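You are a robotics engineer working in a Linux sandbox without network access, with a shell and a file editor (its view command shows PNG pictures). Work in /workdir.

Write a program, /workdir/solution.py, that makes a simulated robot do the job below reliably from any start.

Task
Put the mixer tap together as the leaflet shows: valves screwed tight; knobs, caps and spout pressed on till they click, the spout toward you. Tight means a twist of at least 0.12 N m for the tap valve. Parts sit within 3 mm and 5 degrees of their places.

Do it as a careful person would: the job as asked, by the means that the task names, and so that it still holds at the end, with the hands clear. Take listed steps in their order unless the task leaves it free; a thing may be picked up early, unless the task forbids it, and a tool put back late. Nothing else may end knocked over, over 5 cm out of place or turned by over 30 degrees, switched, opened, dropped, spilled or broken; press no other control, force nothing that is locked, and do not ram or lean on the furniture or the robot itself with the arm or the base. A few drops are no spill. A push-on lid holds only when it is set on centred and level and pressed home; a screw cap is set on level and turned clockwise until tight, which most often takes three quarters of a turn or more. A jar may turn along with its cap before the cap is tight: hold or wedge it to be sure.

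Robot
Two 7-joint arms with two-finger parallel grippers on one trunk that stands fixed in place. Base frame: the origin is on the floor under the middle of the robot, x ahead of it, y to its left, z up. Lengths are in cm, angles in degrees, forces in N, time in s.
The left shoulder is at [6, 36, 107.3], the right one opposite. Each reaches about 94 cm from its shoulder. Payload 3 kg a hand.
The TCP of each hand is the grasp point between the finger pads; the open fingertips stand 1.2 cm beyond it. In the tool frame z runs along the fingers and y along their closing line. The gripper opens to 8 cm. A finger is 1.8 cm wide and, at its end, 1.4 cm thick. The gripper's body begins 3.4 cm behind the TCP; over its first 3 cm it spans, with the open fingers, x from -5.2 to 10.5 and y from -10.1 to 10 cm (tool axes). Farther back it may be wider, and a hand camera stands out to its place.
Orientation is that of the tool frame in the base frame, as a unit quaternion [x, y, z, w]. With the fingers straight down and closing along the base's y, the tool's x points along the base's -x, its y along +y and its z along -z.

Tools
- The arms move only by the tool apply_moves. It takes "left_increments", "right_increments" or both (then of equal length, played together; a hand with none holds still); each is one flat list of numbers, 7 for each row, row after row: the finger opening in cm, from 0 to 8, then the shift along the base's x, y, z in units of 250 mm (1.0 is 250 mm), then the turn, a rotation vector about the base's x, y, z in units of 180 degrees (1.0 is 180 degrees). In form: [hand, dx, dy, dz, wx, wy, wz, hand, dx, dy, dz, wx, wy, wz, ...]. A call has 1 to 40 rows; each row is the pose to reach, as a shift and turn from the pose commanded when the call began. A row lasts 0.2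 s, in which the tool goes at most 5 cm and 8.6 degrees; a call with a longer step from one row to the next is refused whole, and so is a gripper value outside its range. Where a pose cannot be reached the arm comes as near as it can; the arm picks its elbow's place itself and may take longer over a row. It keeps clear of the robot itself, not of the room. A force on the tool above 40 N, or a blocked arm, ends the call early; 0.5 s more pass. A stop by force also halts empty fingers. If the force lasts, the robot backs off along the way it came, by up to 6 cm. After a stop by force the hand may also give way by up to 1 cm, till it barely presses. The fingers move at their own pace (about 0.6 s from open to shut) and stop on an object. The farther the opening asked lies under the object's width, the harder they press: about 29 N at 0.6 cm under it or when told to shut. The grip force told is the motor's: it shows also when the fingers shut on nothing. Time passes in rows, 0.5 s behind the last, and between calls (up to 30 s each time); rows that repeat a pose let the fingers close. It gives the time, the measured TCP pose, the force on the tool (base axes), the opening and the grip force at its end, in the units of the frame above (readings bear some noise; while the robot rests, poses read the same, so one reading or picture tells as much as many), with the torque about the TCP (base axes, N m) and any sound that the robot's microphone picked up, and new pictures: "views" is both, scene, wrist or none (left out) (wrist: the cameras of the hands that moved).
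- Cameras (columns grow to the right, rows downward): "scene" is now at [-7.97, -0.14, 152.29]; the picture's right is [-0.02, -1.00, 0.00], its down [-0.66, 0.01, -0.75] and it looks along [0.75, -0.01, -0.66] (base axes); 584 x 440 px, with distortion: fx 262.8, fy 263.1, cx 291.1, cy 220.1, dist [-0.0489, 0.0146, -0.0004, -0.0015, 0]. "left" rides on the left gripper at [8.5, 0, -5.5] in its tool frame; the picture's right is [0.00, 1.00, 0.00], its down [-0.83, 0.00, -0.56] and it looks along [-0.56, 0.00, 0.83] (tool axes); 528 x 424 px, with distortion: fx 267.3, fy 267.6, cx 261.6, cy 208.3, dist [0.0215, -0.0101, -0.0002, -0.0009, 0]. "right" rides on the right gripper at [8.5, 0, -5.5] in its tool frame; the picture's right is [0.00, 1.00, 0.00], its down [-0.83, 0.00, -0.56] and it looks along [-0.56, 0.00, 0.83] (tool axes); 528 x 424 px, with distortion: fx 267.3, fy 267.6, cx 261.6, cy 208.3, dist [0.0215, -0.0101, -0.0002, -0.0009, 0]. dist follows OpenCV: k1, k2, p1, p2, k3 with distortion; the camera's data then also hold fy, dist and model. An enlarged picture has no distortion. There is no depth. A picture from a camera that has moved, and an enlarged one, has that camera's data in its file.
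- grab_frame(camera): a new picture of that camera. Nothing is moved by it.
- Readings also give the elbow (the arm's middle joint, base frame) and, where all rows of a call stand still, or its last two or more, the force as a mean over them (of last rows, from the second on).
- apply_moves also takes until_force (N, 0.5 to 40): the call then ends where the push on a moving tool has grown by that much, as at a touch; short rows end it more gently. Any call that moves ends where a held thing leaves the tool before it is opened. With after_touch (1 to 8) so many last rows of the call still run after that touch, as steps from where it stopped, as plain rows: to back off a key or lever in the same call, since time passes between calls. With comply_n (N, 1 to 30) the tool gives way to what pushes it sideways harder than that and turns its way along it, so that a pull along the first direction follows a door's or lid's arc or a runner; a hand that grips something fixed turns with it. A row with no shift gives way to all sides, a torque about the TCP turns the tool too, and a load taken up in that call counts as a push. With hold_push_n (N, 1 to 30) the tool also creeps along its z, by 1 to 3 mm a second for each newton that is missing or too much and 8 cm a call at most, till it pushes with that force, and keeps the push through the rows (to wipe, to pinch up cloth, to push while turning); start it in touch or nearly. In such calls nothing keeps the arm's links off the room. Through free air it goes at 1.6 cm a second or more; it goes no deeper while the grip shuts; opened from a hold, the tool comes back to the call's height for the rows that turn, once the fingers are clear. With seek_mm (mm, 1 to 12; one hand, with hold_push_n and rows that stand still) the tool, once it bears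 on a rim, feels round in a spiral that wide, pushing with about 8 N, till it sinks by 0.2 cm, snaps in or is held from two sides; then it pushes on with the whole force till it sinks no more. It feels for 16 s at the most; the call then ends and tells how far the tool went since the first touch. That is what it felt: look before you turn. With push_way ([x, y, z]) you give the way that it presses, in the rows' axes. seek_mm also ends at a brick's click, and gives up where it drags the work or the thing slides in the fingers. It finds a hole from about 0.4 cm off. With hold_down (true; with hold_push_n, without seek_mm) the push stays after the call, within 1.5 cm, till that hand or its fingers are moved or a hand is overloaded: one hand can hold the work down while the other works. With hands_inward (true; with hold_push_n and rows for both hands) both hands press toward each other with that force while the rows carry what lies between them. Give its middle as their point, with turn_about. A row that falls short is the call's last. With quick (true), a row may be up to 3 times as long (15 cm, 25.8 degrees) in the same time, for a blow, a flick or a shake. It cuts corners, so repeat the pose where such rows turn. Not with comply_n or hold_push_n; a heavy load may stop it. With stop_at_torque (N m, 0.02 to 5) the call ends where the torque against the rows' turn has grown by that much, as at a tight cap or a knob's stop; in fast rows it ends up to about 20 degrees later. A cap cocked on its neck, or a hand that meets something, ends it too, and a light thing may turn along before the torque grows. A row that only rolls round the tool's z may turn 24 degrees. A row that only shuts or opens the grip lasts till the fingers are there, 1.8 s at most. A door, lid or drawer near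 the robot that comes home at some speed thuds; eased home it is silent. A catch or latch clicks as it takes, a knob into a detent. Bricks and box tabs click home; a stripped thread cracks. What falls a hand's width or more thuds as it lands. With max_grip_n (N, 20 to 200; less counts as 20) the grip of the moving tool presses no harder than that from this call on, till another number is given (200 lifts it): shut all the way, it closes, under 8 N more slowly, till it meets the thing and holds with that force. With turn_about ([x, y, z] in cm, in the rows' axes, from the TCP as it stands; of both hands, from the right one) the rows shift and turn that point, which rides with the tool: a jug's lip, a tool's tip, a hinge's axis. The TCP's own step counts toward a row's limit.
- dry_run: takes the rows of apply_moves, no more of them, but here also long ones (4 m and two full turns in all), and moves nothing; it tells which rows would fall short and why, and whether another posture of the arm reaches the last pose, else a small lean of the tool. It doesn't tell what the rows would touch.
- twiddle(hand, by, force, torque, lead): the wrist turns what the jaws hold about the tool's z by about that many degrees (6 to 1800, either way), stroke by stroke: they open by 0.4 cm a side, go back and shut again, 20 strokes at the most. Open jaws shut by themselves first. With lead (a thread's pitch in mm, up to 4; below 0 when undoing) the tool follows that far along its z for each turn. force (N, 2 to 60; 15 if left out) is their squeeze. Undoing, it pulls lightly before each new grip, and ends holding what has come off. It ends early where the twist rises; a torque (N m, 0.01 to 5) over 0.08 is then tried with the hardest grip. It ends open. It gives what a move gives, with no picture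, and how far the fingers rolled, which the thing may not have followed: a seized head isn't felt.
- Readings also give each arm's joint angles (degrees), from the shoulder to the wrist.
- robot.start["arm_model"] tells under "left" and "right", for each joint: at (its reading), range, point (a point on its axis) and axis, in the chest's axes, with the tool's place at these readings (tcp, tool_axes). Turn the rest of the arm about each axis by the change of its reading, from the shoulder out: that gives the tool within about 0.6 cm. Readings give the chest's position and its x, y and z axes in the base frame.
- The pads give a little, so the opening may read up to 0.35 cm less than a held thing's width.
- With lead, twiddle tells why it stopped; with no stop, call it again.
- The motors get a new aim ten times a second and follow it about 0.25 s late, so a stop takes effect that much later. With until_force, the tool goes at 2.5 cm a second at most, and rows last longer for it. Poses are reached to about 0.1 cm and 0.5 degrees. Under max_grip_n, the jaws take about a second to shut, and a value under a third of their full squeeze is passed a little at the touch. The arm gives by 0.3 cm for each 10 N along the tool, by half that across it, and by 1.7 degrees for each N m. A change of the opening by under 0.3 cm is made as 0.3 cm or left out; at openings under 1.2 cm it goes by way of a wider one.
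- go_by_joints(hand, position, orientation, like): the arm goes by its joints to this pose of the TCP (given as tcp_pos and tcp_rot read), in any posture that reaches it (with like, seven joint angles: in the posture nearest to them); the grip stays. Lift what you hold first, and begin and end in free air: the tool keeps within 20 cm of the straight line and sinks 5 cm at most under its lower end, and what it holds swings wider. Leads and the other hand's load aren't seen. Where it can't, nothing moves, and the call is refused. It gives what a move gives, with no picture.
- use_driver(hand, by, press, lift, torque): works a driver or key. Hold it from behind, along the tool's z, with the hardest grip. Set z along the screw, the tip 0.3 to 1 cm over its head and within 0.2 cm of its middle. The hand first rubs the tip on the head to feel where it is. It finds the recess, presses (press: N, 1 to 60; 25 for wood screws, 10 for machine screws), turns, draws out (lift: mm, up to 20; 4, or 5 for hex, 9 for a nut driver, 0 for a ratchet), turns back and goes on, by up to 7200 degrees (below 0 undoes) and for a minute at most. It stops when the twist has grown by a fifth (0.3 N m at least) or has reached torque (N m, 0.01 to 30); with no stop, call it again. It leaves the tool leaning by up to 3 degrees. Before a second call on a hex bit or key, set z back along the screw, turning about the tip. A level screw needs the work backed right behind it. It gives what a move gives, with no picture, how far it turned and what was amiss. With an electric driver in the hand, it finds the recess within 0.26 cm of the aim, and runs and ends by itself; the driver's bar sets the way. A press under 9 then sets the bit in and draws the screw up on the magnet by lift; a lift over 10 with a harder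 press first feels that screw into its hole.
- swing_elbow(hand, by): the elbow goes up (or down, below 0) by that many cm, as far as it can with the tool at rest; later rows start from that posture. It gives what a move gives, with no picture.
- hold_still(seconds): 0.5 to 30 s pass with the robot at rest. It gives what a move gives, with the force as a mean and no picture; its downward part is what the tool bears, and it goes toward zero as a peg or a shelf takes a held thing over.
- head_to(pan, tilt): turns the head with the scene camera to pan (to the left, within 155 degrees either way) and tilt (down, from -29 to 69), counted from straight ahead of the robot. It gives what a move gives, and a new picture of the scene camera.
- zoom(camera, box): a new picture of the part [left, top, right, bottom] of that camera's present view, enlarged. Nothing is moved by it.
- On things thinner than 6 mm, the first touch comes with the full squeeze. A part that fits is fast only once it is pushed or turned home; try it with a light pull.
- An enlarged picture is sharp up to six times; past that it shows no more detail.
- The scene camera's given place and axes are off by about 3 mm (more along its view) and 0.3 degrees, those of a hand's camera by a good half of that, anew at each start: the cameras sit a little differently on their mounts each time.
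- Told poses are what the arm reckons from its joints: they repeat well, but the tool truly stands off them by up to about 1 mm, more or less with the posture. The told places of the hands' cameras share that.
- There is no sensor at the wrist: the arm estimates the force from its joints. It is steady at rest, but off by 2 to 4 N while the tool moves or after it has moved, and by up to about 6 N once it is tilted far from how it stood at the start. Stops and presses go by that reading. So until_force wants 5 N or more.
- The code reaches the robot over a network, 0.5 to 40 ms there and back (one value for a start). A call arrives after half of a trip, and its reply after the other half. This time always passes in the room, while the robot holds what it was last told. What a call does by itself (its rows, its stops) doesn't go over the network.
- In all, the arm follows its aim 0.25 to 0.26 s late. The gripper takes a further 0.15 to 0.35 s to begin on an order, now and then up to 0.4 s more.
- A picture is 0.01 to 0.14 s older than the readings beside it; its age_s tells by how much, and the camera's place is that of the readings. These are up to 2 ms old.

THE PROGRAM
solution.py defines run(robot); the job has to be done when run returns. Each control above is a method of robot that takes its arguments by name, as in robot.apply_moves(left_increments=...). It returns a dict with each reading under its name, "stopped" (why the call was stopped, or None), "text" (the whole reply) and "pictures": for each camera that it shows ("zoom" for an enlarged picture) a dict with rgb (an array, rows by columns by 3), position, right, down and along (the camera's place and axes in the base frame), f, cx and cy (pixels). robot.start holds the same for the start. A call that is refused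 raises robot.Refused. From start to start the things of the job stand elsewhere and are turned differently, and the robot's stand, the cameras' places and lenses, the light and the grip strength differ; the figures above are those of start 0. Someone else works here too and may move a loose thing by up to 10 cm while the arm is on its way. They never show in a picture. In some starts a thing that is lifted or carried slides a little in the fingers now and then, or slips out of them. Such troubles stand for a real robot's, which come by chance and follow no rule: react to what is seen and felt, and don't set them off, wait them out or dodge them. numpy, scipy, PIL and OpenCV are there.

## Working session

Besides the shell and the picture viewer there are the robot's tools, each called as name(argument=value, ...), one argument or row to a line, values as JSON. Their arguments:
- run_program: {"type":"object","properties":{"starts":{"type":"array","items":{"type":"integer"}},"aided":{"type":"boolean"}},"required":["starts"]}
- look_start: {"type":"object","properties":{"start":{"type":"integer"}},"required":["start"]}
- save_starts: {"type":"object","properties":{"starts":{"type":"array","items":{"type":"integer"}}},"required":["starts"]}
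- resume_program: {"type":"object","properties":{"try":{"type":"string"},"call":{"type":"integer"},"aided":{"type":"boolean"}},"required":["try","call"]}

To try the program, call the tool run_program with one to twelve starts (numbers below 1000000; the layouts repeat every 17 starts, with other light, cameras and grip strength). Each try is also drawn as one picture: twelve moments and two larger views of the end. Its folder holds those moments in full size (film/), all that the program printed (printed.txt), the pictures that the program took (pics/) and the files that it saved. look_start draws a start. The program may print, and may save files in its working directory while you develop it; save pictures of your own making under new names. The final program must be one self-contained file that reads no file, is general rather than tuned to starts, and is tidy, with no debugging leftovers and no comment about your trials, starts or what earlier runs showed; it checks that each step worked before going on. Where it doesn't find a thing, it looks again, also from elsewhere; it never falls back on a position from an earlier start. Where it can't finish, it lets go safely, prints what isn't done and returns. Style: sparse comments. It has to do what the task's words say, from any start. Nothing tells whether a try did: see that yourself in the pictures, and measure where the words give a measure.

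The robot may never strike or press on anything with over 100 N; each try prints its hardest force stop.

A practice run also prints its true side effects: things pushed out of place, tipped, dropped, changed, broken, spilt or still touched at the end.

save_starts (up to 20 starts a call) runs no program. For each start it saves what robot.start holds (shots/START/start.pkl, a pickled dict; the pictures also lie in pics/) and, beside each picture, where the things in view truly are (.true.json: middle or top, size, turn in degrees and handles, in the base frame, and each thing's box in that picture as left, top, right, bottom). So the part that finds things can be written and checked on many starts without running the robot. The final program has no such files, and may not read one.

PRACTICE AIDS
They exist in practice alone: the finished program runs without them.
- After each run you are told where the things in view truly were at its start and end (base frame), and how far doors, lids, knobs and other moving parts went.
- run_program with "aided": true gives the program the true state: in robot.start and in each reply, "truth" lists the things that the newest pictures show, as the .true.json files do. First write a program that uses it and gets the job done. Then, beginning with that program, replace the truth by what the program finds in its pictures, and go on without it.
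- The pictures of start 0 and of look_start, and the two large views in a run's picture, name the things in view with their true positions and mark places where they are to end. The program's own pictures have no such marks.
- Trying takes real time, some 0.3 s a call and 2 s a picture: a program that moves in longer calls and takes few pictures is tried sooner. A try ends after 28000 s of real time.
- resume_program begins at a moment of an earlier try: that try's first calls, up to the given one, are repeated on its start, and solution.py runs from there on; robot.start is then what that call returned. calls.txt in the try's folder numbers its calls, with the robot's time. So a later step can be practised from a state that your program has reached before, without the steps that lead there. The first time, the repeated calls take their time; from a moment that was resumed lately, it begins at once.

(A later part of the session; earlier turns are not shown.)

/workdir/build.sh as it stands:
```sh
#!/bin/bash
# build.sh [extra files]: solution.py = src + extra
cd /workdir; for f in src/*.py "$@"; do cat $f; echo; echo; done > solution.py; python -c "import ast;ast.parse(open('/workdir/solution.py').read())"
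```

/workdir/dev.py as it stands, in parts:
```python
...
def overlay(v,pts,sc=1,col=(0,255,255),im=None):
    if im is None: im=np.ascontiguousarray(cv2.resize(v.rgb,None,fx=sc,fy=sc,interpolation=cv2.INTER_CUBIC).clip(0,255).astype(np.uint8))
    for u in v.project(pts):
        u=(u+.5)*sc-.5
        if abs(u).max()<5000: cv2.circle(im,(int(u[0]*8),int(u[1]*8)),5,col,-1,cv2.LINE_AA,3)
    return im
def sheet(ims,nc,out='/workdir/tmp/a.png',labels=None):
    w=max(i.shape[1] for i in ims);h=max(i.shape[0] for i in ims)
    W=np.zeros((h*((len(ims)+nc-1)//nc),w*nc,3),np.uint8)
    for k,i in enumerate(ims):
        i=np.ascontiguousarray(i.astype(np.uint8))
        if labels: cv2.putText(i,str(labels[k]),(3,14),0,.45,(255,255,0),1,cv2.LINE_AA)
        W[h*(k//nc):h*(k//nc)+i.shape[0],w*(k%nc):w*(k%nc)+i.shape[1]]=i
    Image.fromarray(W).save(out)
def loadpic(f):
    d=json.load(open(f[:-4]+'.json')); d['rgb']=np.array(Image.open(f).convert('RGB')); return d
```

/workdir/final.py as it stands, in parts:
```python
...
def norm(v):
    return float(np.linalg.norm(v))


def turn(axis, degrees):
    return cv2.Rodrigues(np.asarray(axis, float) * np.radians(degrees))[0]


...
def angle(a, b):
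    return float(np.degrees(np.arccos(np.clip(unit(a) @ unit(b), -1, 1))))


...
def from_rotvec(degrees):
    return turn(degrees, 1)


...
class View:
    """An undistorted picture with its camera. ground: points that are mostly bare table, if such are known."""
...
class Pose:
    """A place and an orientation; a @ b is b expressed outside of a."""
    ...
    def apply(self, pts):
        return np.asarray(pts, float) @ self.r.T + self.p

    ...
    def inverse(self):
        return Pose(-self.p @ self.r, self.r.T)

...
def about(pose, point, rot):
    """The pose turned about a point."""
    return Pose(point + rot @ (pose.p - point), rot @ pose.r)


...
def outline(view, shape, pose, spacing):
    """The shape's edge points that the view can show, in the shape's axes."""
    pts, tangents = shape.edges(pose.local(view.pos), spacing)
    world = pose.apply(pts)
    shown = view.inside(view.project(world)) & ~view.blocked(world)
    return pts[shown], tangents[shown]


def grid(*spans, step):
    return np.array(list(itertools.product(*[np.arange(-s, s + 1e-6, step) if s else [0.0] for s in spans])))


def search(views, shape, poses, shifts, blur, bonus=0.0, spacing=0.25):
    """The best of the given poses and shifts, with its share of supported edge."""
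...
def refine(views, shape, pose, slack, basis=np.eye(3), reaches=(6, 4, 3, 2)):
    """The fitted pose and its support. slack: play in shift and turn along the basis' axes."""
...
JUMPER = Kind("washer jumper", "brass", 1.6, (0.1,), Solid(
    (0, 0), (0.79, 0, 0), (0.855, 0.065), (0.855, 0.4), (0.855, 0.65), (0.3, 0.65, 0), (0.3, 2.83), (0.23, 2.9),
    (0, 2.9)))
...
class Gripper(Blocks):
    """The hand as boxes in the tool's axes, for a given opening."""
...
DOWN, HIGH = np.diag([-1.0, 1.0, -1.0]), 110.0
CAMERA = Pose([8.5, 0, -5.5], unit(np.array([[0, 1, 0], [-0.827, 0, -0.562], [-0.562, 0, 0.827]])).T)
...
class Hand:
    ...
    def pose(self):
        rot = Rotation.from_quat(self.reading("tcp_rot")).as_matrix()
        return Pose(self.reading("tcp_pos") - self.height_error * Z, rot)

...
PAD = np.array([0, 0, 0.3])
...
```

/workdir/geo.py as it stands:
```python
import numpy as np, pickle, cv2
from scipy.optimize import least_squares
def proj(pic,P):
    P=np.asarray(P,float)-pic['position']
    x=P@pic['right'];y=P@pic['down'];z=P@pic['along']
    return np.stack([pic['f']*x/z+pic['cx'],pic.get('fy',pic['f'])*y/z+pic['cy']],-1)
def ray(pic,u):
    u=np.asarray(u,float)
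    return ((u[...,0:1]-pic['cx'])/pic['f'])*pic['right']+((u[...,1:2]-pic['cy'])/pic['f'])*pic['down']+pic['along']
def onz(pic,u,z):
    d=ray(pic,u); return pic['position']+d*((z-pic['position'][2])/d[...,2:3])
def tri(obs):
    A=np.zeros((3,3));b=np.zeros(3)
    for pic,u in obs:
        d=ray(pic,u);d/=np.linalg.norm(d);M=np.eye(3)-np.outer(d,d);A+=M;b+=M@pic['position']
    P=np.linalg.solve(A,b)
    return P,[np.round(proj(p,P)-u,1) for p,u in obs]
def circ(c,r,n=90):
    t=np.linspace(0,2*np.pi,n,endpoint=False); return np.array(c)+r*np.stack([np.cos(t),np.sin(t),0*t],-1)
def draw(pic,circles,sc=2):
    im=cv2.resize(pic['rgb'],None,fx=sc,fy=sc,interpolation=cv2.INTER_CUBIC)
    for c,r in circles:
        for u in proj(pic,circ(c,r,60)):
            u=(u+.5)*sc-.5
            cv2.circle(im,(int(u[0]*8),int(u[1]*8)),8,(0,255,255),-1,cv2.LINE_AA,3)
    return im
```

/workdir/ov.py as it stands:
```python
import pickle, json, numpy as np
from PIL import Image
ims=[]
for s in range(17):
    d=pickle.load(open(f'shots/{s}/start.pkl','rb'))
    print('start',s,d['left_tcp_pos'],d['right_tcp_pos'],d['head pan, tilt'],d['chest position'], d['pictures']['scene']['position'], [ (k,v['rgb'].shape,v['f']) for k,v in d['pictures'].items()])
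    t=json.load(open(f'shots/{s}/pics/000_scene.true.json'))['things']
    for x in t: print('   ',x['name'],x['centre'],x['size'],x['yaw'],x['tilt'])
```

View /workdir/tmp/a.png

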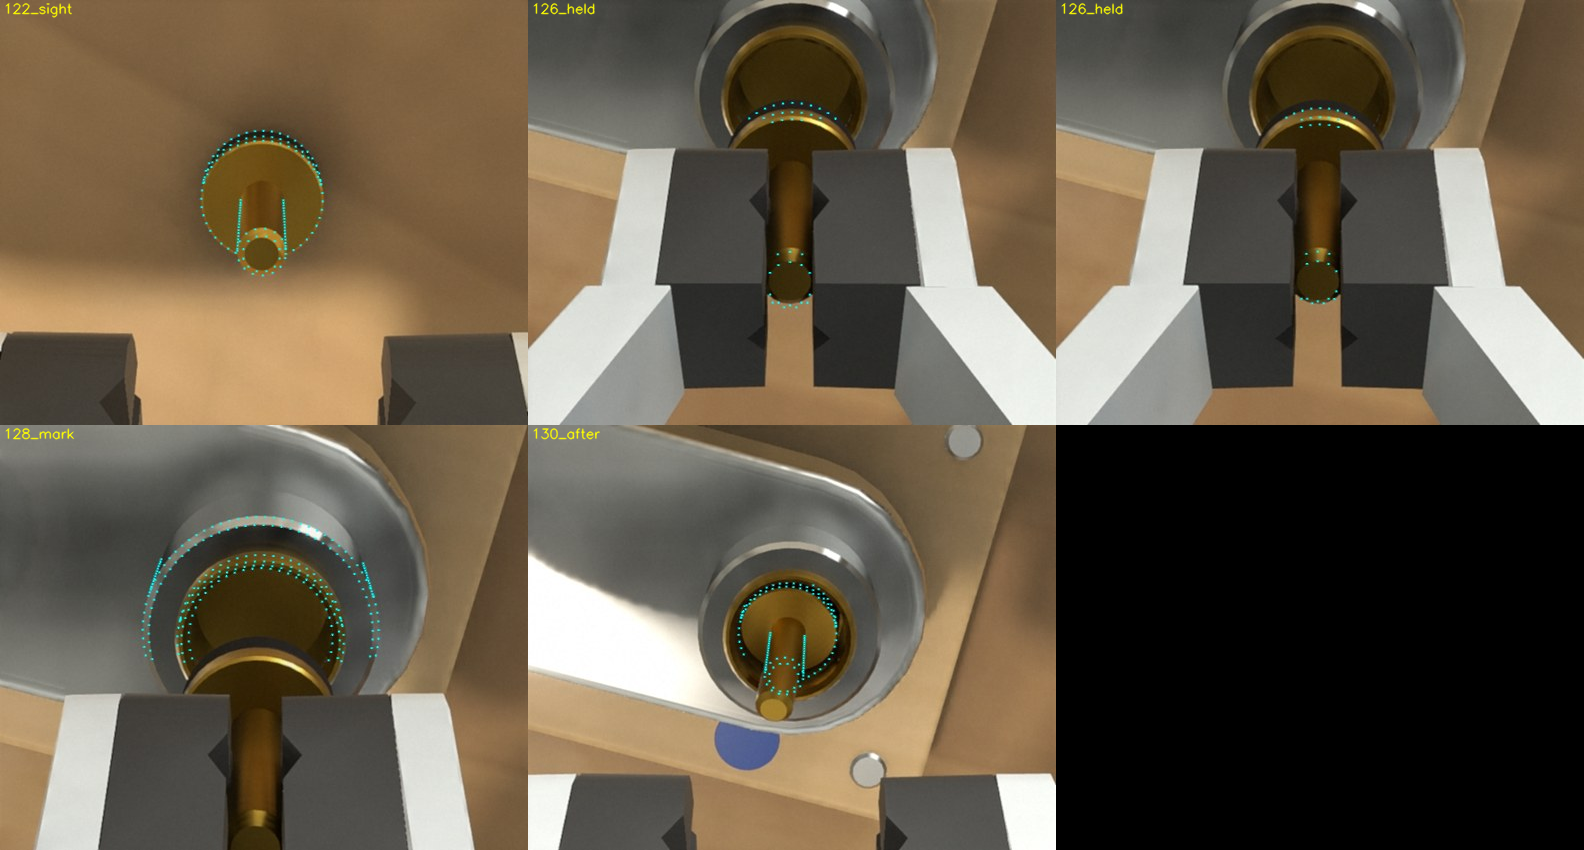

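```bash
cd /workdir && cat > t28.py <<'EOF'
import glob,re,numpy as np
np.set_printoptions(precision=2,suppress=True,linewidth=200)
def arr(s): return np.array([float(x) for x in s.split()])
n=0
for f in sorted(glob.glob('runs/0[45]*/notes.txt')):
    L=open(f).read().split('\n')
    for i,l in enumerate(L):
        if re.match(r'\d+ held',l): n+=1
        if re.match(r'\d+ slid',l):
            h=L[i-1]
            br=re.findall(r'\[([^\]]*)\]',h)
            m=re.match(r'\d+ held (.*?) ([\d.]+) \[[^\]]*\] ([\d.]+) \[[^\]]*\] \[[^\]]*\] ([\d.]+)',h)
            if not m: continue
            t=re.search(r'TRUE d\[([^\]]*)\] tilt (\S+)',h)
            sl=arr(re.findall(r'\[([^\]]*)\]',l)[0])
            held,near,na,far,fa=map(arr,br[:5])
            ang=np.degrees(np.arccos(np.clip(na@fa/np.linalg.norm(na)/np.linalg.norm(fa),-1,1)))
            print(f[5:16],l.split()[0],m[1][:14].ljust(14),'sup',m[3],m[4],'slid',sl,'true',arr(t[1]) if t else None,t[2] if t else '', 'ang %.1f'%ang,'toolshift',far-near,'grip tilt %.0f'%np.degrees(np.arccos(abs(na[2]))))
print(n)
EOF
python t28.py
```

```text
047_start25 72 spout collar   sup 0.143 0.573 slid [ 0.    0.01 -0.43] true [ 0.12  0.13 -0.45] 0 ang 0.3 toolshift [-0.18  0.    0.42] grip tilt 0
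047_start38 274 swan-neck spou sup 0.436 0.5 slid [-0.17 -0.07  0.24] true [-0.22 -0.15  0.22] 1 ang 0.4 toolshift [ 0.04 -0.02 -0.29] grip tilt 26
047_start44 278 swan-neck spou sup 0.463 0.524 slid [-1.61  1.58 -0.65] true [ 0.25 -0.44  0.21] 1 ang 15.9 toolshift [ 1.2  -0.    2.06] grip tilt 45
047_start44 282 swan-neck spou sup 0.43 0.573 slid [-0.26  0.26 -0.41] true [ 0.23 -0.33  0.14] 17 ang 0.3 toolshift [ 0.24 -0.    0.54] grip tilt 29
047_start44 319 swan-neck spou sup 0.452 0.524 slid [-0.86  0.86 -0.6 ] true [ 0.83 -0.89  0.2 ] 18 ang 9.4 toolshift [ 0.67 -0.01  1.1 ] grip tilt 28
047_start60 314 swan-neck spou sup 0.518 0.612 slid [ 0.35 -0.09  0.22] true [ 0.27 -0.03  0.3 ] 1 ang 0.5 toolshift [ 0.08  0.03 -0.27] grip tilt 8
048_start49 122 washer jumper  sup 0.176 0.327 slid [-0.42  0.11 -0.7 ] true [ 0.09 -0.03 -0.02] 0 ang 0.9 toolshift [-0.58  0.01  0.43] grip tilt 27
050_start62 71 blue index cap sup 0.47 0.694 slid [ 0.05 -0.02  0.12] true [0.06 0.03 0.23] 5 ang 1.5 toolshift [ 0.14  0.06 -0.12] grip tilt 31
050_start64 84 spout collar   sup 0.08 0.589 slid [ 0.02  0.01 -0.62] true [-0.23 -0.26 -0.65] 0 ang 1.8 toolshift [ 0.1  -0.01  0.62] grip tilt 4
050_start66 87 flow insert    sup 0.486 0.707 slid [ 0.09 -0.04 -0.08] true [ 0.04  0.02 -0.06] 179 ang 0.4 toolshift [-0.08 -0.01  0.07] grip tilt 0
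050_start66 144 washer jumper  sup 0.383 0.635 slid [-0.03 -0.   -0.19] true [-0.04 -0.07 -0.18] 0 ang 0.9 toolshift [-0.17 -0.    0.18] grip tilt 4
051_start62 109 blue index cap sup 0.518 0.727 slid [ 0.04 -0.01  0.1 ] true [-0.02  0.07  0.33] 3 ang 1.4 toolshift [ 0.12  0.05 -0.09] grip tilt 30
051_start64 280 tap knob       sup 0.292 0.583 slid [-0.05 -0.1  -0.06] true [-0.08 -0.29  0.19] 73 ang 1.2 toolshift [-0.13  0.01  0.12] grip tilt 60
051_start64 327 blue index cap sup 0.383 0.562 slid [-0.13  0.01 -0.16] true [-0.15 -0.11 -0.04] 1 ang 1.3 toolshift [-0.22 -0.01  0.13] grip tilt 5
051_start65 148 washer jumper  sup 0.539 0.682 slid [-0.07 -0.06  0.22] true [-0.08 -0.17  0.26] 1 ang 1.7 toolshift [ 0.17 -0.01 -0.21] grip tilt 6
051_start66 127 washer jumper  sup 0.167 0.359 slid [-0.27  0.16 -0.61] true [ 0.13  0.   -0.05] 0 ang 0.7 toolshift [-0.53 -0.01  0.4 ] grip tilt 27
453
```

```bash
cd /workdir && cat lib0.py | head -60; cat t27.py | head -40; ls runs/051_start66 | head; ls runs/051_start66/pics | wc -l; sed -n 1,200p src/22_fit.py; sed -n 1,157p src/10_view.py
```

```text
import numpy as np, pickle
from scipy.spatial.transform import Rotation as Rot
def rz(a): return Rot.from_euler('z',a,degrees=True).as_matrix()
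def ry(a): return Rot.from_euler('y',a,degrees=True).as_matrix()
def rx(a): return Rot.from_euler('x',a,degrees=True).as_matrix()
DOWN=np.diag([-1.,1,-1])
class Bot:
    def __init__(s,robot):
        s.r=robot; s.last=dict(robot.start); s.grip={'left':s.last['left_opening'],'right':s.last['right_opening']}
        s.grip={k:min(8,v) for k,v in s.grip.items()}
    def pose(s,h):
        return np.array(s.last[h+'_tcp_pos'],float), Rot.from_quat(s.last[h+'_tcp_rot']).as_matrix()
    def upd(s,r,show=False):
        s.last.update(r)
        if show or r['stopped']: print(r['text'])
        return r
    def move(s,h,p=None,R=None,g=None,step=4.5,astep=8,hold=0,show=False,**kw):
        p0,R0=s.pose(h)
        p=p0 if p is None else np.array(p,float); R=R0 if R is None else R
        if g is not None: s.grip[h]=g
        w=Rot.from_matrix(R@R0.T).as_rotvec(degrees=True); d=p-p0
        n=int(max(1,np.ceil(np.linalg.norm(d)/step),np.ceil(np.linalg.norm(w)/astep)))
        rows=[]
        for i in list(range(1,n+1))+[n]*hold: rows+=[s.grip[h],*(d*i/n/25),*(w*i/n/180)]
        return s.upd(s.r.apply_moves(**{h+'_increments':[float(x) for x in rows]},**kw),show)
    def rel(s,h,d=(0,0,0),w=(0,0,0),g=None,n=1,hold=0,show=False,**kw):
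        if g is not None: s.grip[h]=g
        d=np.array(d,float);w=np.array(w,float);rows=[]
        for i in list(range(1,n+1))+[n]*hold: rows+=[s.grip[h],*(d*i/n/25),*(w*i/n/180)]
        return s.upd(s.r.apply_moves(**{h+'_increments':[float(x) for x in rows]},**kw),show)
    def cam(s,h):
        p,R=s.pose(h)
        C=np.array([[0,1,0],[-.8258,0,-.564],[-.564,0,.8258]])@R.T
        return p+R@[8.5,0,-5.5],C
    def zoom_at(s,h,P,half):
        c,C=s.cam(h); v=C@(np.array(P)-c); u=267.3*v[:2]/v[2]+[261.6,208.3]; w=max(44,267.3*half/v[2]); hh=w*424/528
        u=np.clip(u,[w,hh],[528-w,424-hh])
        return s.r.zoom(camera=h,box=[float(u[0]-w),float(u[1]-hh),float(u[0]+w),float(u[1]+hh)])
    def aim(s,h,P,R,dist,off=(0,0)):
        C=np.array([[0,1,0],[-.8258,0,-.564],[-.564,0,.8258]])@R.T
        d=np.array([off[0],off[1],1.]);d/=np.linalg.norm(d)
        c=np.array(P)-C.T@d*dist
        return s.move(h,c-R@[8.5,0,-5.5],R)
from t18 import *
b,hs=world(16); tap=Pose([76.02,9.96,73.99]); b.tap=tap; b.spots=tap.apply(grid(23,45,0,step=.39))
for st in STEPS[:-1]:
    t=next(t for t in b.things if t.kind is st.kind and t.loose); t.step=st; t.pose=b.goal(st,st.home)
t=b.things[-1]; t.pose=None
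V=[View(loadpic(f'runs/049_start50/pics/{n}_zoom.png')) for n in (613,618,621,624)]
for n in (567,569,613):
    v=View(loadpic(f'runs/049_start50/pics/{n}_zoom.png')); print(n,[(round(m,2),p.apply(SPOUT.middle).round(1)) for m,p in find_spigots(v,b.spots)])
mid=find_spigots(V[0],b.spots)[0][1]
for v in V: v.screens=b.screens(mid.apply(SPOUT.middle))
t0=time.time(); s,p=locate(V[1:],SPOUT,mid,b.levels()); print(s,p.apply(SPOUT.middle),p.axis,time.time()-t0)
sheet([overlay(v,p.apply(outline(v,SPOUT.shape,p,.2)[0])) for v in V],4)
q=tap.inverse()@p; pickle.dump((q.p,q.r),open('tmp/ontap.pkl','wb'))
calls.txt
film
film.png
n001_mount.jpg
n002_mount.jpg
n011_tap.jpg
n036_clutter.jpg
n037_survey.jpg
n042_sight.jpg
n047_hunt.jpg
476
def outline(view, shape, pose, spacing):
    """The shape's edge points that the view can show, in the shape's axes."""
    pts, tangents = shape.edges(pose.local(view.pos), spacing)
    world = pose.apply(pts)
    shown = view.inside(view.project(world)) & ~view.blocked(world)
    return pts[shown], tangents[shown]


def grid(*spans, step):
    return np.array(list(itertools.product(*[np.arange(-s, s + 1e-6, step) if s else [0.0] for s in spans])))


def search(views, shape, poses, shifts, blur, bonus=0.0, spacing=0.25):
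    """The best of the given poses and shifts, with its share of supported edge."""
    best = -1.0, poses[0]
    for pose in poses:
        total, count = np.zeros(len(shifts)), 0
        for view in views:
            pts, tangents = outline(view, shape, pose, spacing)
            if len(pts):
                total += view.support(pose.apply(pts), tangents @ pose.r.T, blur * view.scale(pose.p), shifts).sum(1)
                count += len(pts)
        total = total / max(count, 1) + bonus
        k = np.argmax(total)
        if count > 8 and total[k] > best[0]:
            best = total[k], pose + shifts[k]
    return best


def refine(views, shape, pose, slack, basis=np.eye(3), reaches=(6, 4, 3, 2)):
    """The fitted pose and its support. slack: play in shift and turn along the basis' axes."""
    def moved(x):
        return Pose(pose.p + basis @ x[:3], from_rotvec(basis @ x[3:]) @ pose.r)

    def model(pts, tangents):
        return lambda x: (moved(x).apply(pts), tangents @ moved(x).r.T)

    x = np.zeros(6)
    for reach in reaches:
        shown = [(view, outline(view, shape, moved(x), 0.1)) for view in views]
        items = [(view, model(*edges)) for view, edges in shown if len(edges[0]) > 8]
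        if not items:
            return 0.0, pose
        x = polish(items, x, slack, reach)
    return float(np.concatenate([view.support(*m(x), 1.5)[0] for view, m in items]).mean()), moved(x)
# ---------------------------------------------------------------- pictures

# Colours as the shift of log(red / green) and log(blue / green) from the table's wood.
PAINTS = {"wood": (0, 0), "grey": (-0.19, 0.26), "red": (0.6, 0.16), "blue": (-0.42, 0.72),
          "green": (-0.52, -0.14), "brass": (0.03, -0.3)}


class View:
    """An undistorted picture with its camera. ground: points that are mostly bare table, if such are known."""

    def __init__(self, pic):
        self.rgb = np.asarray(pic["rgb"], np.float32)
        self.pos = np.array(pic["position"], float)
        self.axes = np.array([pic["right"], pic["down"], pic["along"]], float)
        self.f = float(pic["f"])
        self.c = np.array([pic["cx"], pic["cy"]], float) - 0.5
        self.size = np.array(self.rgb.shape[1::-1])
        self.screens, self.cache = [], {}
        self.ground = None

    def blocked(self, pts):
        """Which points lie behind one of the screens: (pose, shape) of things in the way."""
        hidden = np.zeros(len(pts), bool)
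        for pose, shape in self.screens:
            hidden |= shape.hides(pose.local(pts), pose.local(self.pos))
        return hidden

    def project(self, pts):
        v = (pts - self.pos) @ self.axes.T
        return self.f * v[..., :2] / np.maximum(v[..., 2:], 1e-3) + self.c

    def on_level(self, px, z):
        d = (np.asarray(px, float) - self.c) / self.f @ self.axes[:2] + self.axes[2]
        return self.pos + d * ((z - self.pos[2]) / np.minimum(d[..., 2:], -1e-3))

    def scale(self, point):
        return self.f / max((point - self.pos) @ self.axes[2], 1e-3)

    def inside(self, px, margin=2):
        return np.all((px > margin) & (px < self.size - 1 - margin), axis=-1)

    def log(self, blur):
        key = ("log", blur)
        if key not in self.cache:
            self.cache[key] = np.log(cv2.GaussianBlur(self.rgb, (0, 0), blur) + 14)
        return self.cache[key]

    def field(self, blur):
        """Edge direction as a doubled angle, with a strength that saturates at one."""
        key = ("field", blur)
        if key not in self.cache:
            img = self.log(blur)
            mean = img.mean(2, keepdims=True)
            img = mean + 2 * (img - mean)
            gx = cv2.Sobel(img, cv2.CV_32F, 1, 0, scale=blur / 8)
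            gy = cv2.Sobel(img, cv2.CV_32F, 0, 1, scale=blur / 8)
            xx, yy, xy = (gx * gx).sum(2), (gy * gy).sum(2), (gx * gy).sum(2)
            total = xx + yy + 1e-9
            ridge = np.sqrt(total)
            peak = cv2.dilate(ridge, np.ones((2 * int(round(1.5 * blur)) + 1,) * 2, np.uint8))
            gain = (ridge / peak) ** 2 / (total + 0.04 ** 2)
            self.cache[key] = np.dstack([(xx - yy) * gain, 2 * xy * gain])
        return self.cache[key]

    def paint(self, colour):
        """A mask of the pixels that have this colour."""
        if colour not in self.cache:
            img = self.log(1.0)
            tint, light = img[..., ::2] - img[..., 1:2], img.mean(2)
            woody = (np.abs(tint - [0.22, -0.31]) < [0.15, 0.17]).all(2)
            known = woody.mean() > 0.1
            if self.ground is not None:
                px = self.project(self.ground)
                woody, known = tuple(px[self.inside(px)].astype(int).T[::-1]), True
            tint -= np.median(tint[woody], axis=0) if known else np.float32([0.22, -0.29])
            light = light - (np.median(light[woody]) if known else 4.8)
            nearest = np.argmin([((tint - np.float32(p)) ** 2).sum(2) for p in PAINTS.values()], axis=0)
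            nearest[self.rgb.max(2) == 0] = len(PAINTS)
            masks = {name: nearest == i for i, name in enumerate(PAINTS)}
            around = cv2.morphologyEx(light, cv2.MORPH_CLOSE, np.ones((41, 41), np.uint8))
            masks["black"] = (nearest <= 1) & (light < around - 0.35) & (light < -0.25)
            masks["white"] = masks["grey"] & ~masks["black"]
            self.cache.update({name: mask.astype(np.float32) for name, mask in masks.items()})
        return self.cache[colour]

    def painted(self, colour, pts):
        """The share of the points that show this colour."""
        return sample(self.paint(colour), self.project(pts)).mean(-1)

    def normals(self, pts, tangents):
        d = self.project(pts + 0.01 * tangents) - self.project(pts)
        return unit(np.stack([-d[..., 1], d[..., 0]], -1))

    def support(self, pts, tangents, blur, shifts=np.zeros((1, 3))):
        """How well the picture shows an edge at each model point, from -1 to 1, for each shift."""
        n = self.normals(pts, tangents)
        e = sample(self.field(max(1, round(2 * blur) / 2)), self.project(pts + shifts[:, None]))
        return e[..., 0] * (n[..., 0] ** 2 - n[..., 1] ** 2) + e[..., 1] * 2 * n[..., 0] * n[..., 1]

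    def snap(self, pts, tangents, reach):
        """The nearest strong edge across each model point: pixel, normal, weight."""
        px, n = self.project(pts), self.normals(pts, tangents)
        t = np.arange(-reach - 1, reach + 1.01, 0.5)
        along = np.stack([-n[:, 1], n[:, 0]], -1)
        line = px[:, None] + t[:, None] * n[:, None]
        img = self.cache.setdefault("root", np.sqrt(cv2.GaussianBlur(self.rgb, (0, 0), 0.8) + 14))
        prof = sum(sample(img, line + k * along[:, None]) for k in (-1.5, 0, 1.5)) / 3
        g = np.linalg.norm(prof[:, 2:] - prof[:, :-2], axis=2)
        t = t[1:-1]
        peak = (g[:, 1:-1] >= g[:, 2:]) & (g[:, 1:-1] > g[:, :-2])
        k = np.argmax(g[:, 1:-1] * peak * np.exp(-(t[1:-1] / reach) ** 2), axis=1) + 1
        i = np.arange(len(px))
        a, b, c = g[i, k - 1], g[i, k], g[i, k + 1]
        offset = t[k] + 0.25 * np.clip((a - c) / np.minimum(a - 2 * b + c, -1e-9), -1, 1)
        weight = b ** 2 / (b ** 2 + 0.3 ** 2) * peak[i, k - 1] * self.inside(px, reach + 2)
        return px + offset[:, None] * n, n, weight


def panorama(tiles):
    """One picture from enlarged parts of the same view."""
    f = max(t["f"] for t in tiles)
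    corners = np.array([(np.array([[0, 0], t["rgb"].shape[1::-1]]) - [t["cx"], t["cy"]]) * f / t["f"] for t in tiles])
    origin = np.floor(corners[:, 0].min(0))
    size = tuple(int(c) for c in corners[:, 1].max(0) - origin)
    rgb = np.zeros(size[::-1] + (3,), np.uint8)
    for tile, corner in zip(tiles, corners):
        k = f / tile["f"]
        warp = np.column_stack([k * np.eye(2), corner[0] - origin + (k - 1) / 2])
        cv2.warpAffine(np.ascontiguousarray(tile["rgb"], np.uint8), warp, size, rgb, borderMode=cv2.BORDER_TRANSPARENT)
    return View(dict(tiles[0], rgb=rgb, f=f, cx=-origin[0], cy=-origin[1]))


def sample(img, px):
    flat = np.asarray(px, np.float32).reshape(-1, 2)
    count = len(flat)
    flat = np.concatenate([flat, np.zeros((1000 - count % 1000, 2), np.float32)]).reshape(-1, 1000, 2)
    out = cv2.remap(img, flat, None, cv2.INTER_LINEAR, borderMode=cv2.BORDER_CONSTANT)
    return out.reshape((-1,) + img.shape[2:])[:count].reshape(px.shape[:-1] + img.shape[2:])


def polish(items, x, slack, reach):
    """One robust least-squares step toward the edges. items: (view, x -> points and tangents)."""
    found = [view.snap(*model(x), reach) for view, model in items]
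    weight = np.concatenate([f[2] for f in found])
    stiffness = np.maximum(np.asarray(slack, float), 1e-4) ** -2

    def misses(y):
        return np.concatenate([((view.project(model(y)[0]) - px) * n).sum(1)
                               for (view, model), (px, n, _) in zip(items, found)])

    r = misses(x)
    jac = np.stack([(misses(x + 1e-3 * e) - r) / 1e-3 for e in np.eye(len(x))], 1)
    step = np.zeros(len(x))
    for _ in range(5):
        w = 0.1 * weight / (1 + ((r + jac @ step) / (0.35 * reach)) ** 2)
        step = -np.linalg.solve(jac.T @ (jac * w[:, None]) + np.diag(stiffness), jac.T @ (w * r) + x * stiffness)
    return x + step
```

```bash
cd /workdir && sed -n 1,30p t18.py; grep -n "mount" runs/051_start66/notes.txt runs/048_start49/notes.txt; sed -n 116,126p runs/048_start49/notes.txt | cut -c1-250; grep -n "zoom" runs/051_start66/calls.txt | awk 'NR>95 && NR<135' | cut -c1-160; cat runs/051_start66/pics/$(ls runs/051_start66/pics | sed -n 101p)
```

```text
from t16 import *
import types
note=lambda *a,**k:None
def world(n):
    d,T,v,tap=setup(n); b=Bench(tap); T=list(T)
    for t in b.things:
        i=next(i for i,(k,P) in enumerate(T) if k is t.kind); t.pose=T.pop(i)[1]
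    b.align_rack(); b.clutter=clutter(v,tap,b.points())
    st=pickle.load(open(f'shots/{n}/start.pkl','rb')); rb=types.SimpleNamespace(start=st); hs=[Hand(rb,dict(st),x) for x in ('left','right')]
    return b,hs
if __name__=='__main__':
  for n in [int(a) for a in sys.argv[1:]]:
    b,hs=world(n); out=[]; t0=time.time()
    for s in STEPS:
        c=[(Planner(b,hs,s,t),t) for t in b.things if t.kind is s.kind and t.loose]; c=[(p.begin(),p,t) for p,t in c]; w,p,t=min(c,key=lambda x:x[0].cost)
        txt=f'{s.kind.name.split()[-1][:4]}:{w.cost:.0f}'
        if w.hand:
            o=p.onward(w.hand,w.grip); txt+=f'{w.hand.name[0]}{w.grip.tilt:.0f}'+{'fit':'','hand over':'H','set down':'R',None:'?'}[o.action]
            if o.action=='hand over':
                t.held=w.grip.pose.inverse(); w.hand.load=t; m=p.meetings(w.hand,o); w.hand.load=None; t.held=None; txt+=f'{len(m)}'
        out.append(txt); t.step=s; t.pose=b.goal(s,s.home)
    print(n,' '.join(out),round(time.time()-t0),flush=True)
runs/051_start66/notes.txt:1:1 mount left [ 0.21  -0.068 -0.123 -0.152 -0.    -0.043]
runs/051_start66/notes.txt:2:2 mount right [ 0.252  0.096 -0.075  0.091 -0.    -0.096]
runs/048_start49/notes.txt:1:1 mount left [ 0.095  0.183 -0.083 -0.087 -0.     0.116]
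runs/048_start49/notes.txt:2:2 mount right [-0.08  -0.387  0.048  0.125 -0.    -0.02 ]
116 flown [  16.   51.    0.   50.   -1.   52. -178.]
117 sight washer jumper 0.635 [88.809 11.89  74.03 ] [ 0.069  0.002 -0.005] [ 0. -0.  1.] TRUE d[-0.01  0.01 -0.08] tilt 0
118 down [-0.008 -0.014 -0.024] 2.0 [-1.1  0.7  0.2] False
119 grip 0.48 0.6 28.1
120 onward fit 0.36
121 held washer jumper 0.48 [-1.429  0.     2.671] 0.176 [-1.561 -0.002  2.669] [ 0.458  0.001 -0.889] 0.327 [-2.138  0.005  3.1  ] [ 0.445  0.006 -0.896] TRUE d[ 0.09 -0.03 -0.02] tilt 0 x [ 0.86  -0.233  0.455]
122 slid [-0.422  0.11  -0.705]
123 mark 0.61 [-0.048  0.012 -0.005]
124 in ["stopped in row 5 (left hand): the force on the tool changed by as much as was asked; the commanded pose now lies on the row's line, as far along as the tool got"] [-0.013 -0.012 -0.407] -1.0 [ 0.1  1.9 -0.2] TRUE d[ 0.44 -0.07  0.7 ] tilt 1
125 after washer jumper 0.462 1.0 [-0.006 -0.031 -1.442] [-0.003  0.001  1.   ] TRUE d[ 0.13 -0.04  0.13] tilt 0
126 seated True True True
320:320 897.6 s zoom
322:322 901.9 s zoom
324:324 905.7 s zoom
326:326 909.9 s zoom
329:329 918.0 s zoom
331:331 925.7 s zoom
334:334 933.6 s zoom
338:338 940.5 s zoom
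340:340 967.3 s zoom
345:345 978.0 s zoom
346:346 978.1 s zoom
347:347 978.1 s zoom
348:348 978.2 s zoom
349:349 978.2 s zoom
350:350 978.3 s zoom
353:353 989.7 s zoom
356:356 996.9 s zoom
360:360 1004.5 s zoom
362:362 1025.2 s zoom
364:364 1031.5 s zoom
367:367 1038.7 s zoom
369:369 1042.1 s zoom
371:371 1064.2 s zoom
373:373 1068.0 s zoom
377:377 1076.9 s zoom
381:381 1086.3 s zoom
383:383 1091.3 s zoom
385:385 1096.2 s zoom
387:387 1101.6 s zoom
391:391 1110.6 s zoom
393:393 1115.2 s zoom
396:396 1123.2 s zoom
400:400 1131.2 s zoom
402:402 1134.5 s zoom
407:407 1143.3 s zoom
408:408 1143.4 s zoom
409:409 1143.5 s zoom
410:410 1143.5 s zoom
411:411 1143.5 s zoom
{"position": [61.45, -0.8, 97.05], "right": [-0.4997, -0.8662, -0.0014], "down": [-0.8551, 0.4929, 0.1607], "along": [-0.1385, 0.0814, -0.987], "f": 369.6, "cx": 263.1, "cy": 273.9, "age_s": 0.021}
```

```bash
cd /workdir && cat t16.py | head -30; cat > t29.py <<'EOF'
from t18 import *
import glob,cv2
def findpic(run,n):
    ref=cv2.imread(glob.glob(f'runs/{run}/n{n:03d}_*.jpg')[0])[:424,:528].astype(float)
    return min(glob.glob(f'runs/{run}/pics/*zoom.png'),key=lambda f:(lambda im:np.abs(im[:424,:528]-ref).mean() if im.shape[:2]==(424,528) else 999)(cv2.imread(f).astype(float)))
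if __name__=='__main__':
  print(findpic('051_start66',126),findpic('051_start66',130),findpic('048_start49',121),findpic('048_start49',125))
EOF
python t29.py
```

```text
from t12 import *
import os
def setup(n):
    d=pickle.load(open(f'sv/{n}.pkl','rb')); T=true_things(d['truth']); v=panorama(d['scene'])
    f=f'tmp/tap{n}.pkl'
    if os.path.exists(f): p,r,sh=pickle.load(open(f,'rb')); tap=Pose(p,r)
    else:
        tap=find_tap(v); tap=Pose(v.on_level(v.project(tap.p+6*Z),80)-6*Z,tap.r); _,seen=refine([v],TAP,tap,[3,3,0,0,0,3],reaches=(4,3,2))
        H=[View(d[h][0]) for h in ('left','right')]
        _,tap=search(H,TAP,[seen],grid(1.5,1.5,0,step=.1),.1); s,tap=refine(H,TAP,tap,[3,3,0,0,0,3],reaches=(3,2)); sh=tap.p-seen.p
        pickle.dump((tap.p,tap.r,sh),open(f,'wb'))
    v.pos=v.pos+sh; v.screens=[(tap,TAP)]
    return d,T,v,tap
if __name__=='__main__':
  for n in [int(a) for a in sys.argv[1:]] or range(17):
    d,T,v,tap=setup(n); t0=time.time(); spots=tap.apply(grid(22,44,0,step=.39)); out=[]; FF={k:find_parts(v,k,[spots]) for k in dict.fromkeys(KIT)}; ALL=sum(FF.values(),[])
    for k in dict.fromkeys(KIT):
        F=FF[k]; tr=[P for kk,P in T if kk is k]; s=k.name.split()[-1][:4]+':'
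        hit=set()
        for sc,P in F:
            e=[norm(P.p-Q.p) for Q in tr]; i=int(np.argmin(e))
            if e[i]<1: s+=f' {sc:.2f}'+(f'(e{e[i]:.1f})' if e[i]>.45 else '')+(f'(a{angle(P.r[:,0],tr[i].r[:,0]):.0f})' if k is SPOUT else ''); hit.add(i)
            elif sc>.3 and not any(sc<s2 and norm((P.p-P2.p)[:2])<4 for s2,P2 in ALL):
                near=[kk.name.split()[-1][:3] for kk,Q in T if norm((Q.p-P.p)[:2])<3.5]; s+=f' F{sc:.2f}{near[0] if near else tap.local(P.p)[:2].round().astype(int)}'
        s+=' MISS'*(len(tr)-len(hit)); out.append(s)
    print(n,'|'.join(out),round(time.time()-t0),flush=True)
runs/051_start66/pics/011_zoom.png runs/051_start66/pics/011_zoom.png runs/048_start49/pics/011_zoom.png runs/048_start49/pics/011_zoom.png
```

```bash
cd /workdir && python -c "
import cv2,glob
for f in glob.glob('runs/051_start66/n126*')+glob.glob('runs/051_start66/n130*')+sorted(glob.glob('runs/051_start66/pics/*zoom.png'))[::25]: print(f,cv2.imread(f).shape)
"; grep -n "def loadpic" -A8 t*.py | head -20
```

```text
runs/051_start66/n126_held.jpg (425, 1056, 3)
runs/051_start66/n130_after.jpg (425, 528, 3)
runs/051_start66/pics/003_zoom.png (425, 528, 3)
runs/051_start66/pics/138_zoom.png (425, 528, 3)
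runs/051_start66/pics/245_zoom.png (425, 528, 3)
runs/051_start66/pics/309_zoom.png (425, 528, 3)
runs/051_start66/pics/370_zoom.png (425, 528, 3)
runs/051_start66/pics/435_zoom.png (425, 528, 3)
runs/051_start66/pics/499_zoom.png (425, 528, 3)
runs/051_start66/pics/563_zoom.png (425, 528, 3)
runs/051_start66/pics/623_zoom.png (425, 528, 3)
runs/051_start66/pics/684_zoom.png (425, 528, 3)
```

```bash
cd /workdir && sed -i 's/424/425/g' t29.py && python t29.py; grep -n "loadpic" geo.py ov.py t1*.py | head -3; grep -n "def loadpic" -A6 *.py | head -12;  grep -n "def overlay\|def sheet" -A6 *.py | head -30
```

```text
runs/051_start66/pics/212_zoom.png runs/051_start66/pics/219_zoom.png runs/048_start49/pics/200_zoom.png runs/048_start49/pics/208_zoom.png
t13.py:5:    v=View(loadpic(FS[CALLS.index(call)])); r=Rotation.from_matrix(v.axes.T).as_matrix(); v.tool=Pose(v.pos,r)@CAMERA.inverse(); C=v.tool@MOUNT[hand]; v.pos,v.axes=C.p,C.r.T
dev.py:19:def loadpic(f):
dev.py-20-    d=json.load(open(f[:-4]+'.json')); d['rgb']=np.array(Image.open(f).convert('RGB')); return d
dev.py:5:def overlay(v,pts,sc=1,col=(0,255,255),im=None):
dev.py-6-    if im is None: im=np.ascontiguousarray(cv2.resize(v.rgb,None,fx=sc,fy=sc,interpolation=cv2.INTER_CUBIC).clip(0,255).astype(np.uint8))
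dev.py-7-    for u in v.project(pts):
dev.py-8-        u=(u+.5)*sc-.5
dev.py-9-        if abs(u).max()<5000: cv2.circle(im,(int(u[0]*8),int(u[1]*8)),5,col,-1,cv2.LINE_AA,3)
dev.py-10-    return im
dev.py:11:def sheet(ims,nc,out='/workdir/tmp/a.png',labels=None):
dev.py-12-    w=max(i.shape[1] for i in ims);h=max(i.shape[0] for i in ims)
dev.py-13-    W=np.zeros((h*((len(ims)+nc-1)//nc),w*nc,3),np.uint8)
dev.py-14-    for k,i in enumerate(ims):
dev.py-15-        i=np.ascontiguousarray(i.astype(np.uint8))
dev.py-16-        if labels: cv2.putText(i,str(labels[k]),(3,14),0,.45,(255,255,0),1,cv2.LINE_AA)
dev.py-17-        W[h*(k//nc):h*(k//nc)+i.shape[0],w*(k%nc):w*(k%nc)+i.shape[1]]=i
```

```bash
cd /workdir && ./build.sh && cat > t30.py <<'EOF'
from t18 import *
def hv(f,x,opening):
    v=View(loadpic(f)); r=Rotation.from_matrix(v.axes.T).as_matrix(); tool=Pose(v.pos,r)@CAMERA.inverse()
    C=tool@Pose(np.array(x[:3]),from_rotvec(np.array(x[3:]))).inverse()@CAMERA; v.pos,v.axes=C.p,C.r.T; v.screens=[(tool,Gripper(opening))]; return v,tool
if __name__=='__main__':
  ims=[]
  for f,x,p in (('runs/051_start66/pics/212_zoom.png',[0.21,-0.068,-0.123,-0.152,0,-0.043],[-1.4,0,2.625]),('runs/048_start49/pics/200_zoom.png',[0.095,0.183,-0.083,-0.087,0,0.116],[-1.429,0,2.671])):
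    v,tool=hv(f,x,.48); pose=tool@Pose(p,turn(Y,-27)@DOWN); sh=JUMPER.shape; axes=tool.r
    print(pose.axis)
    ims.append(overlay(v,pose.apply(outline(v,sh,pose,.1)[0])))
    pad=tool.apply(PAD)
    for a in np.arange(-8,8.1,1):
        q=about(pose,pad,turn(axes[:,1],a))
        s,n=search([v],sh,[q],grid(.24,0,.0,step=.02)@axes.T,.03)
        s2,n2=refine([v],sh,n,[.1,.05,.02,1,1,3],axes,(4,3,2))
        print(a,round(s,2),round(s2,2),(n2.p-pose.p).round(2),round(angle(n2.axis,Z),1))
        if a in (-3,3): ims.append(overlay(v,n2.apply(outline(v,sh,n2,.1)[0])))
  sheet(ims,3)
EOF
python t30.py
```

```text
[ 0.003 -0.003  1.   ]
-8.0 0.22 0.21 [-0.23  0.13  0.11] 7.8
-7.0 0.23 0.22 [-0.24  0.13  0.07] 6.8
-6.0 0.25 0.24 [-0.17  0.1   0.08] 6.1
-5.0 0.28 0.24 [-0.18  0.1   0.04] 5.2
-4.0 0.39 0.4 [-0.08  0.05  0.07] 3.9
-3.0 0.43 0.43 [-0.08  0.05  0.03] 3.5
-2.0 0.37 0.38 [-0.09  0.05  0.01] 2.6
-1.0 0.5 0.58 [ 0.03 -0.01  0.04] 1.0
0.0 0.52 0.54 [ 0.02 -0.01  0.01] 0.5
1.0 0.48 0.56 [ 0.02 -0.01 -0.01] 0.6
2.0 0.41 0.39 [ 0.15 -0.08  0.03] 2.0
3.0 0.45 0.4 [ 0.15 -0.09  0.01] 3.0
4.0 0.41 0.41 [ 0.01 -0.01 -0.09] 3.7
5.0 0.39 0.41 [ 0.01 -0.01 -0.12] 4.6
6.0 0.31 0.32 [ 0.17 -0.1  -0.05] 5.5
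7.0 0.33 0.34 [ 0.18 -0.1  -0.07] 6.9
8.0 0.31 0.33 [ 0.18 -0.11 -0.09] 7.6
[ 0.001 -0.001  1.   ]
-8.0 0.22 0.2 [-0.34  0.09  0.07] 7.5
-7.0 0.23 0.25 [-0.34  0.1   0.04] 6.7
-6.0 0.25 0.46 [-0.16  0.04  0.1 ] 5.8
-5.0 0.28 0.24 [-0.29  0.08 -0.  ] 5.2
-4.0 0.36 0.4 [-0.18  0.04  0.03] 3.7
-3.0 0.41 0.43 [-0.18  0.05 -0.01] 3.3
-2.0 0.34 0.53 [-0.05  0.01  0.03] 1.8
-1.0 0.45 0.63 [-0.05  0.01  0.  ] 0.7
0.0 0.5 0.63 [-0.06  0.01 -0.03] 0.3
1.0 0.43 0.54 [-0.06  0.01 -0.06] 0.7
2.0 0.38 0.42 [ 0.09 -0.02 -0.01] 2.3
3.0 0.41 0.41 [ 0.09 -0.02 -0.03] 3.2
4.0 0.41 0.4 [ 0.1  -0.02 -0.06] 3.8
5.0 0.34 0.37 [ 0.1  -0.02 -0.08] 4.5
6.0 0.3 0.32 [ 0.11 -0.03 -0.1 ] 5.8
7.0 0.28 0.35 [ 0.12 -0.03 -0.11] 7.0
8.0 0.24 0.19 [ 0.27 -0.07 -0.05] 7.9
```

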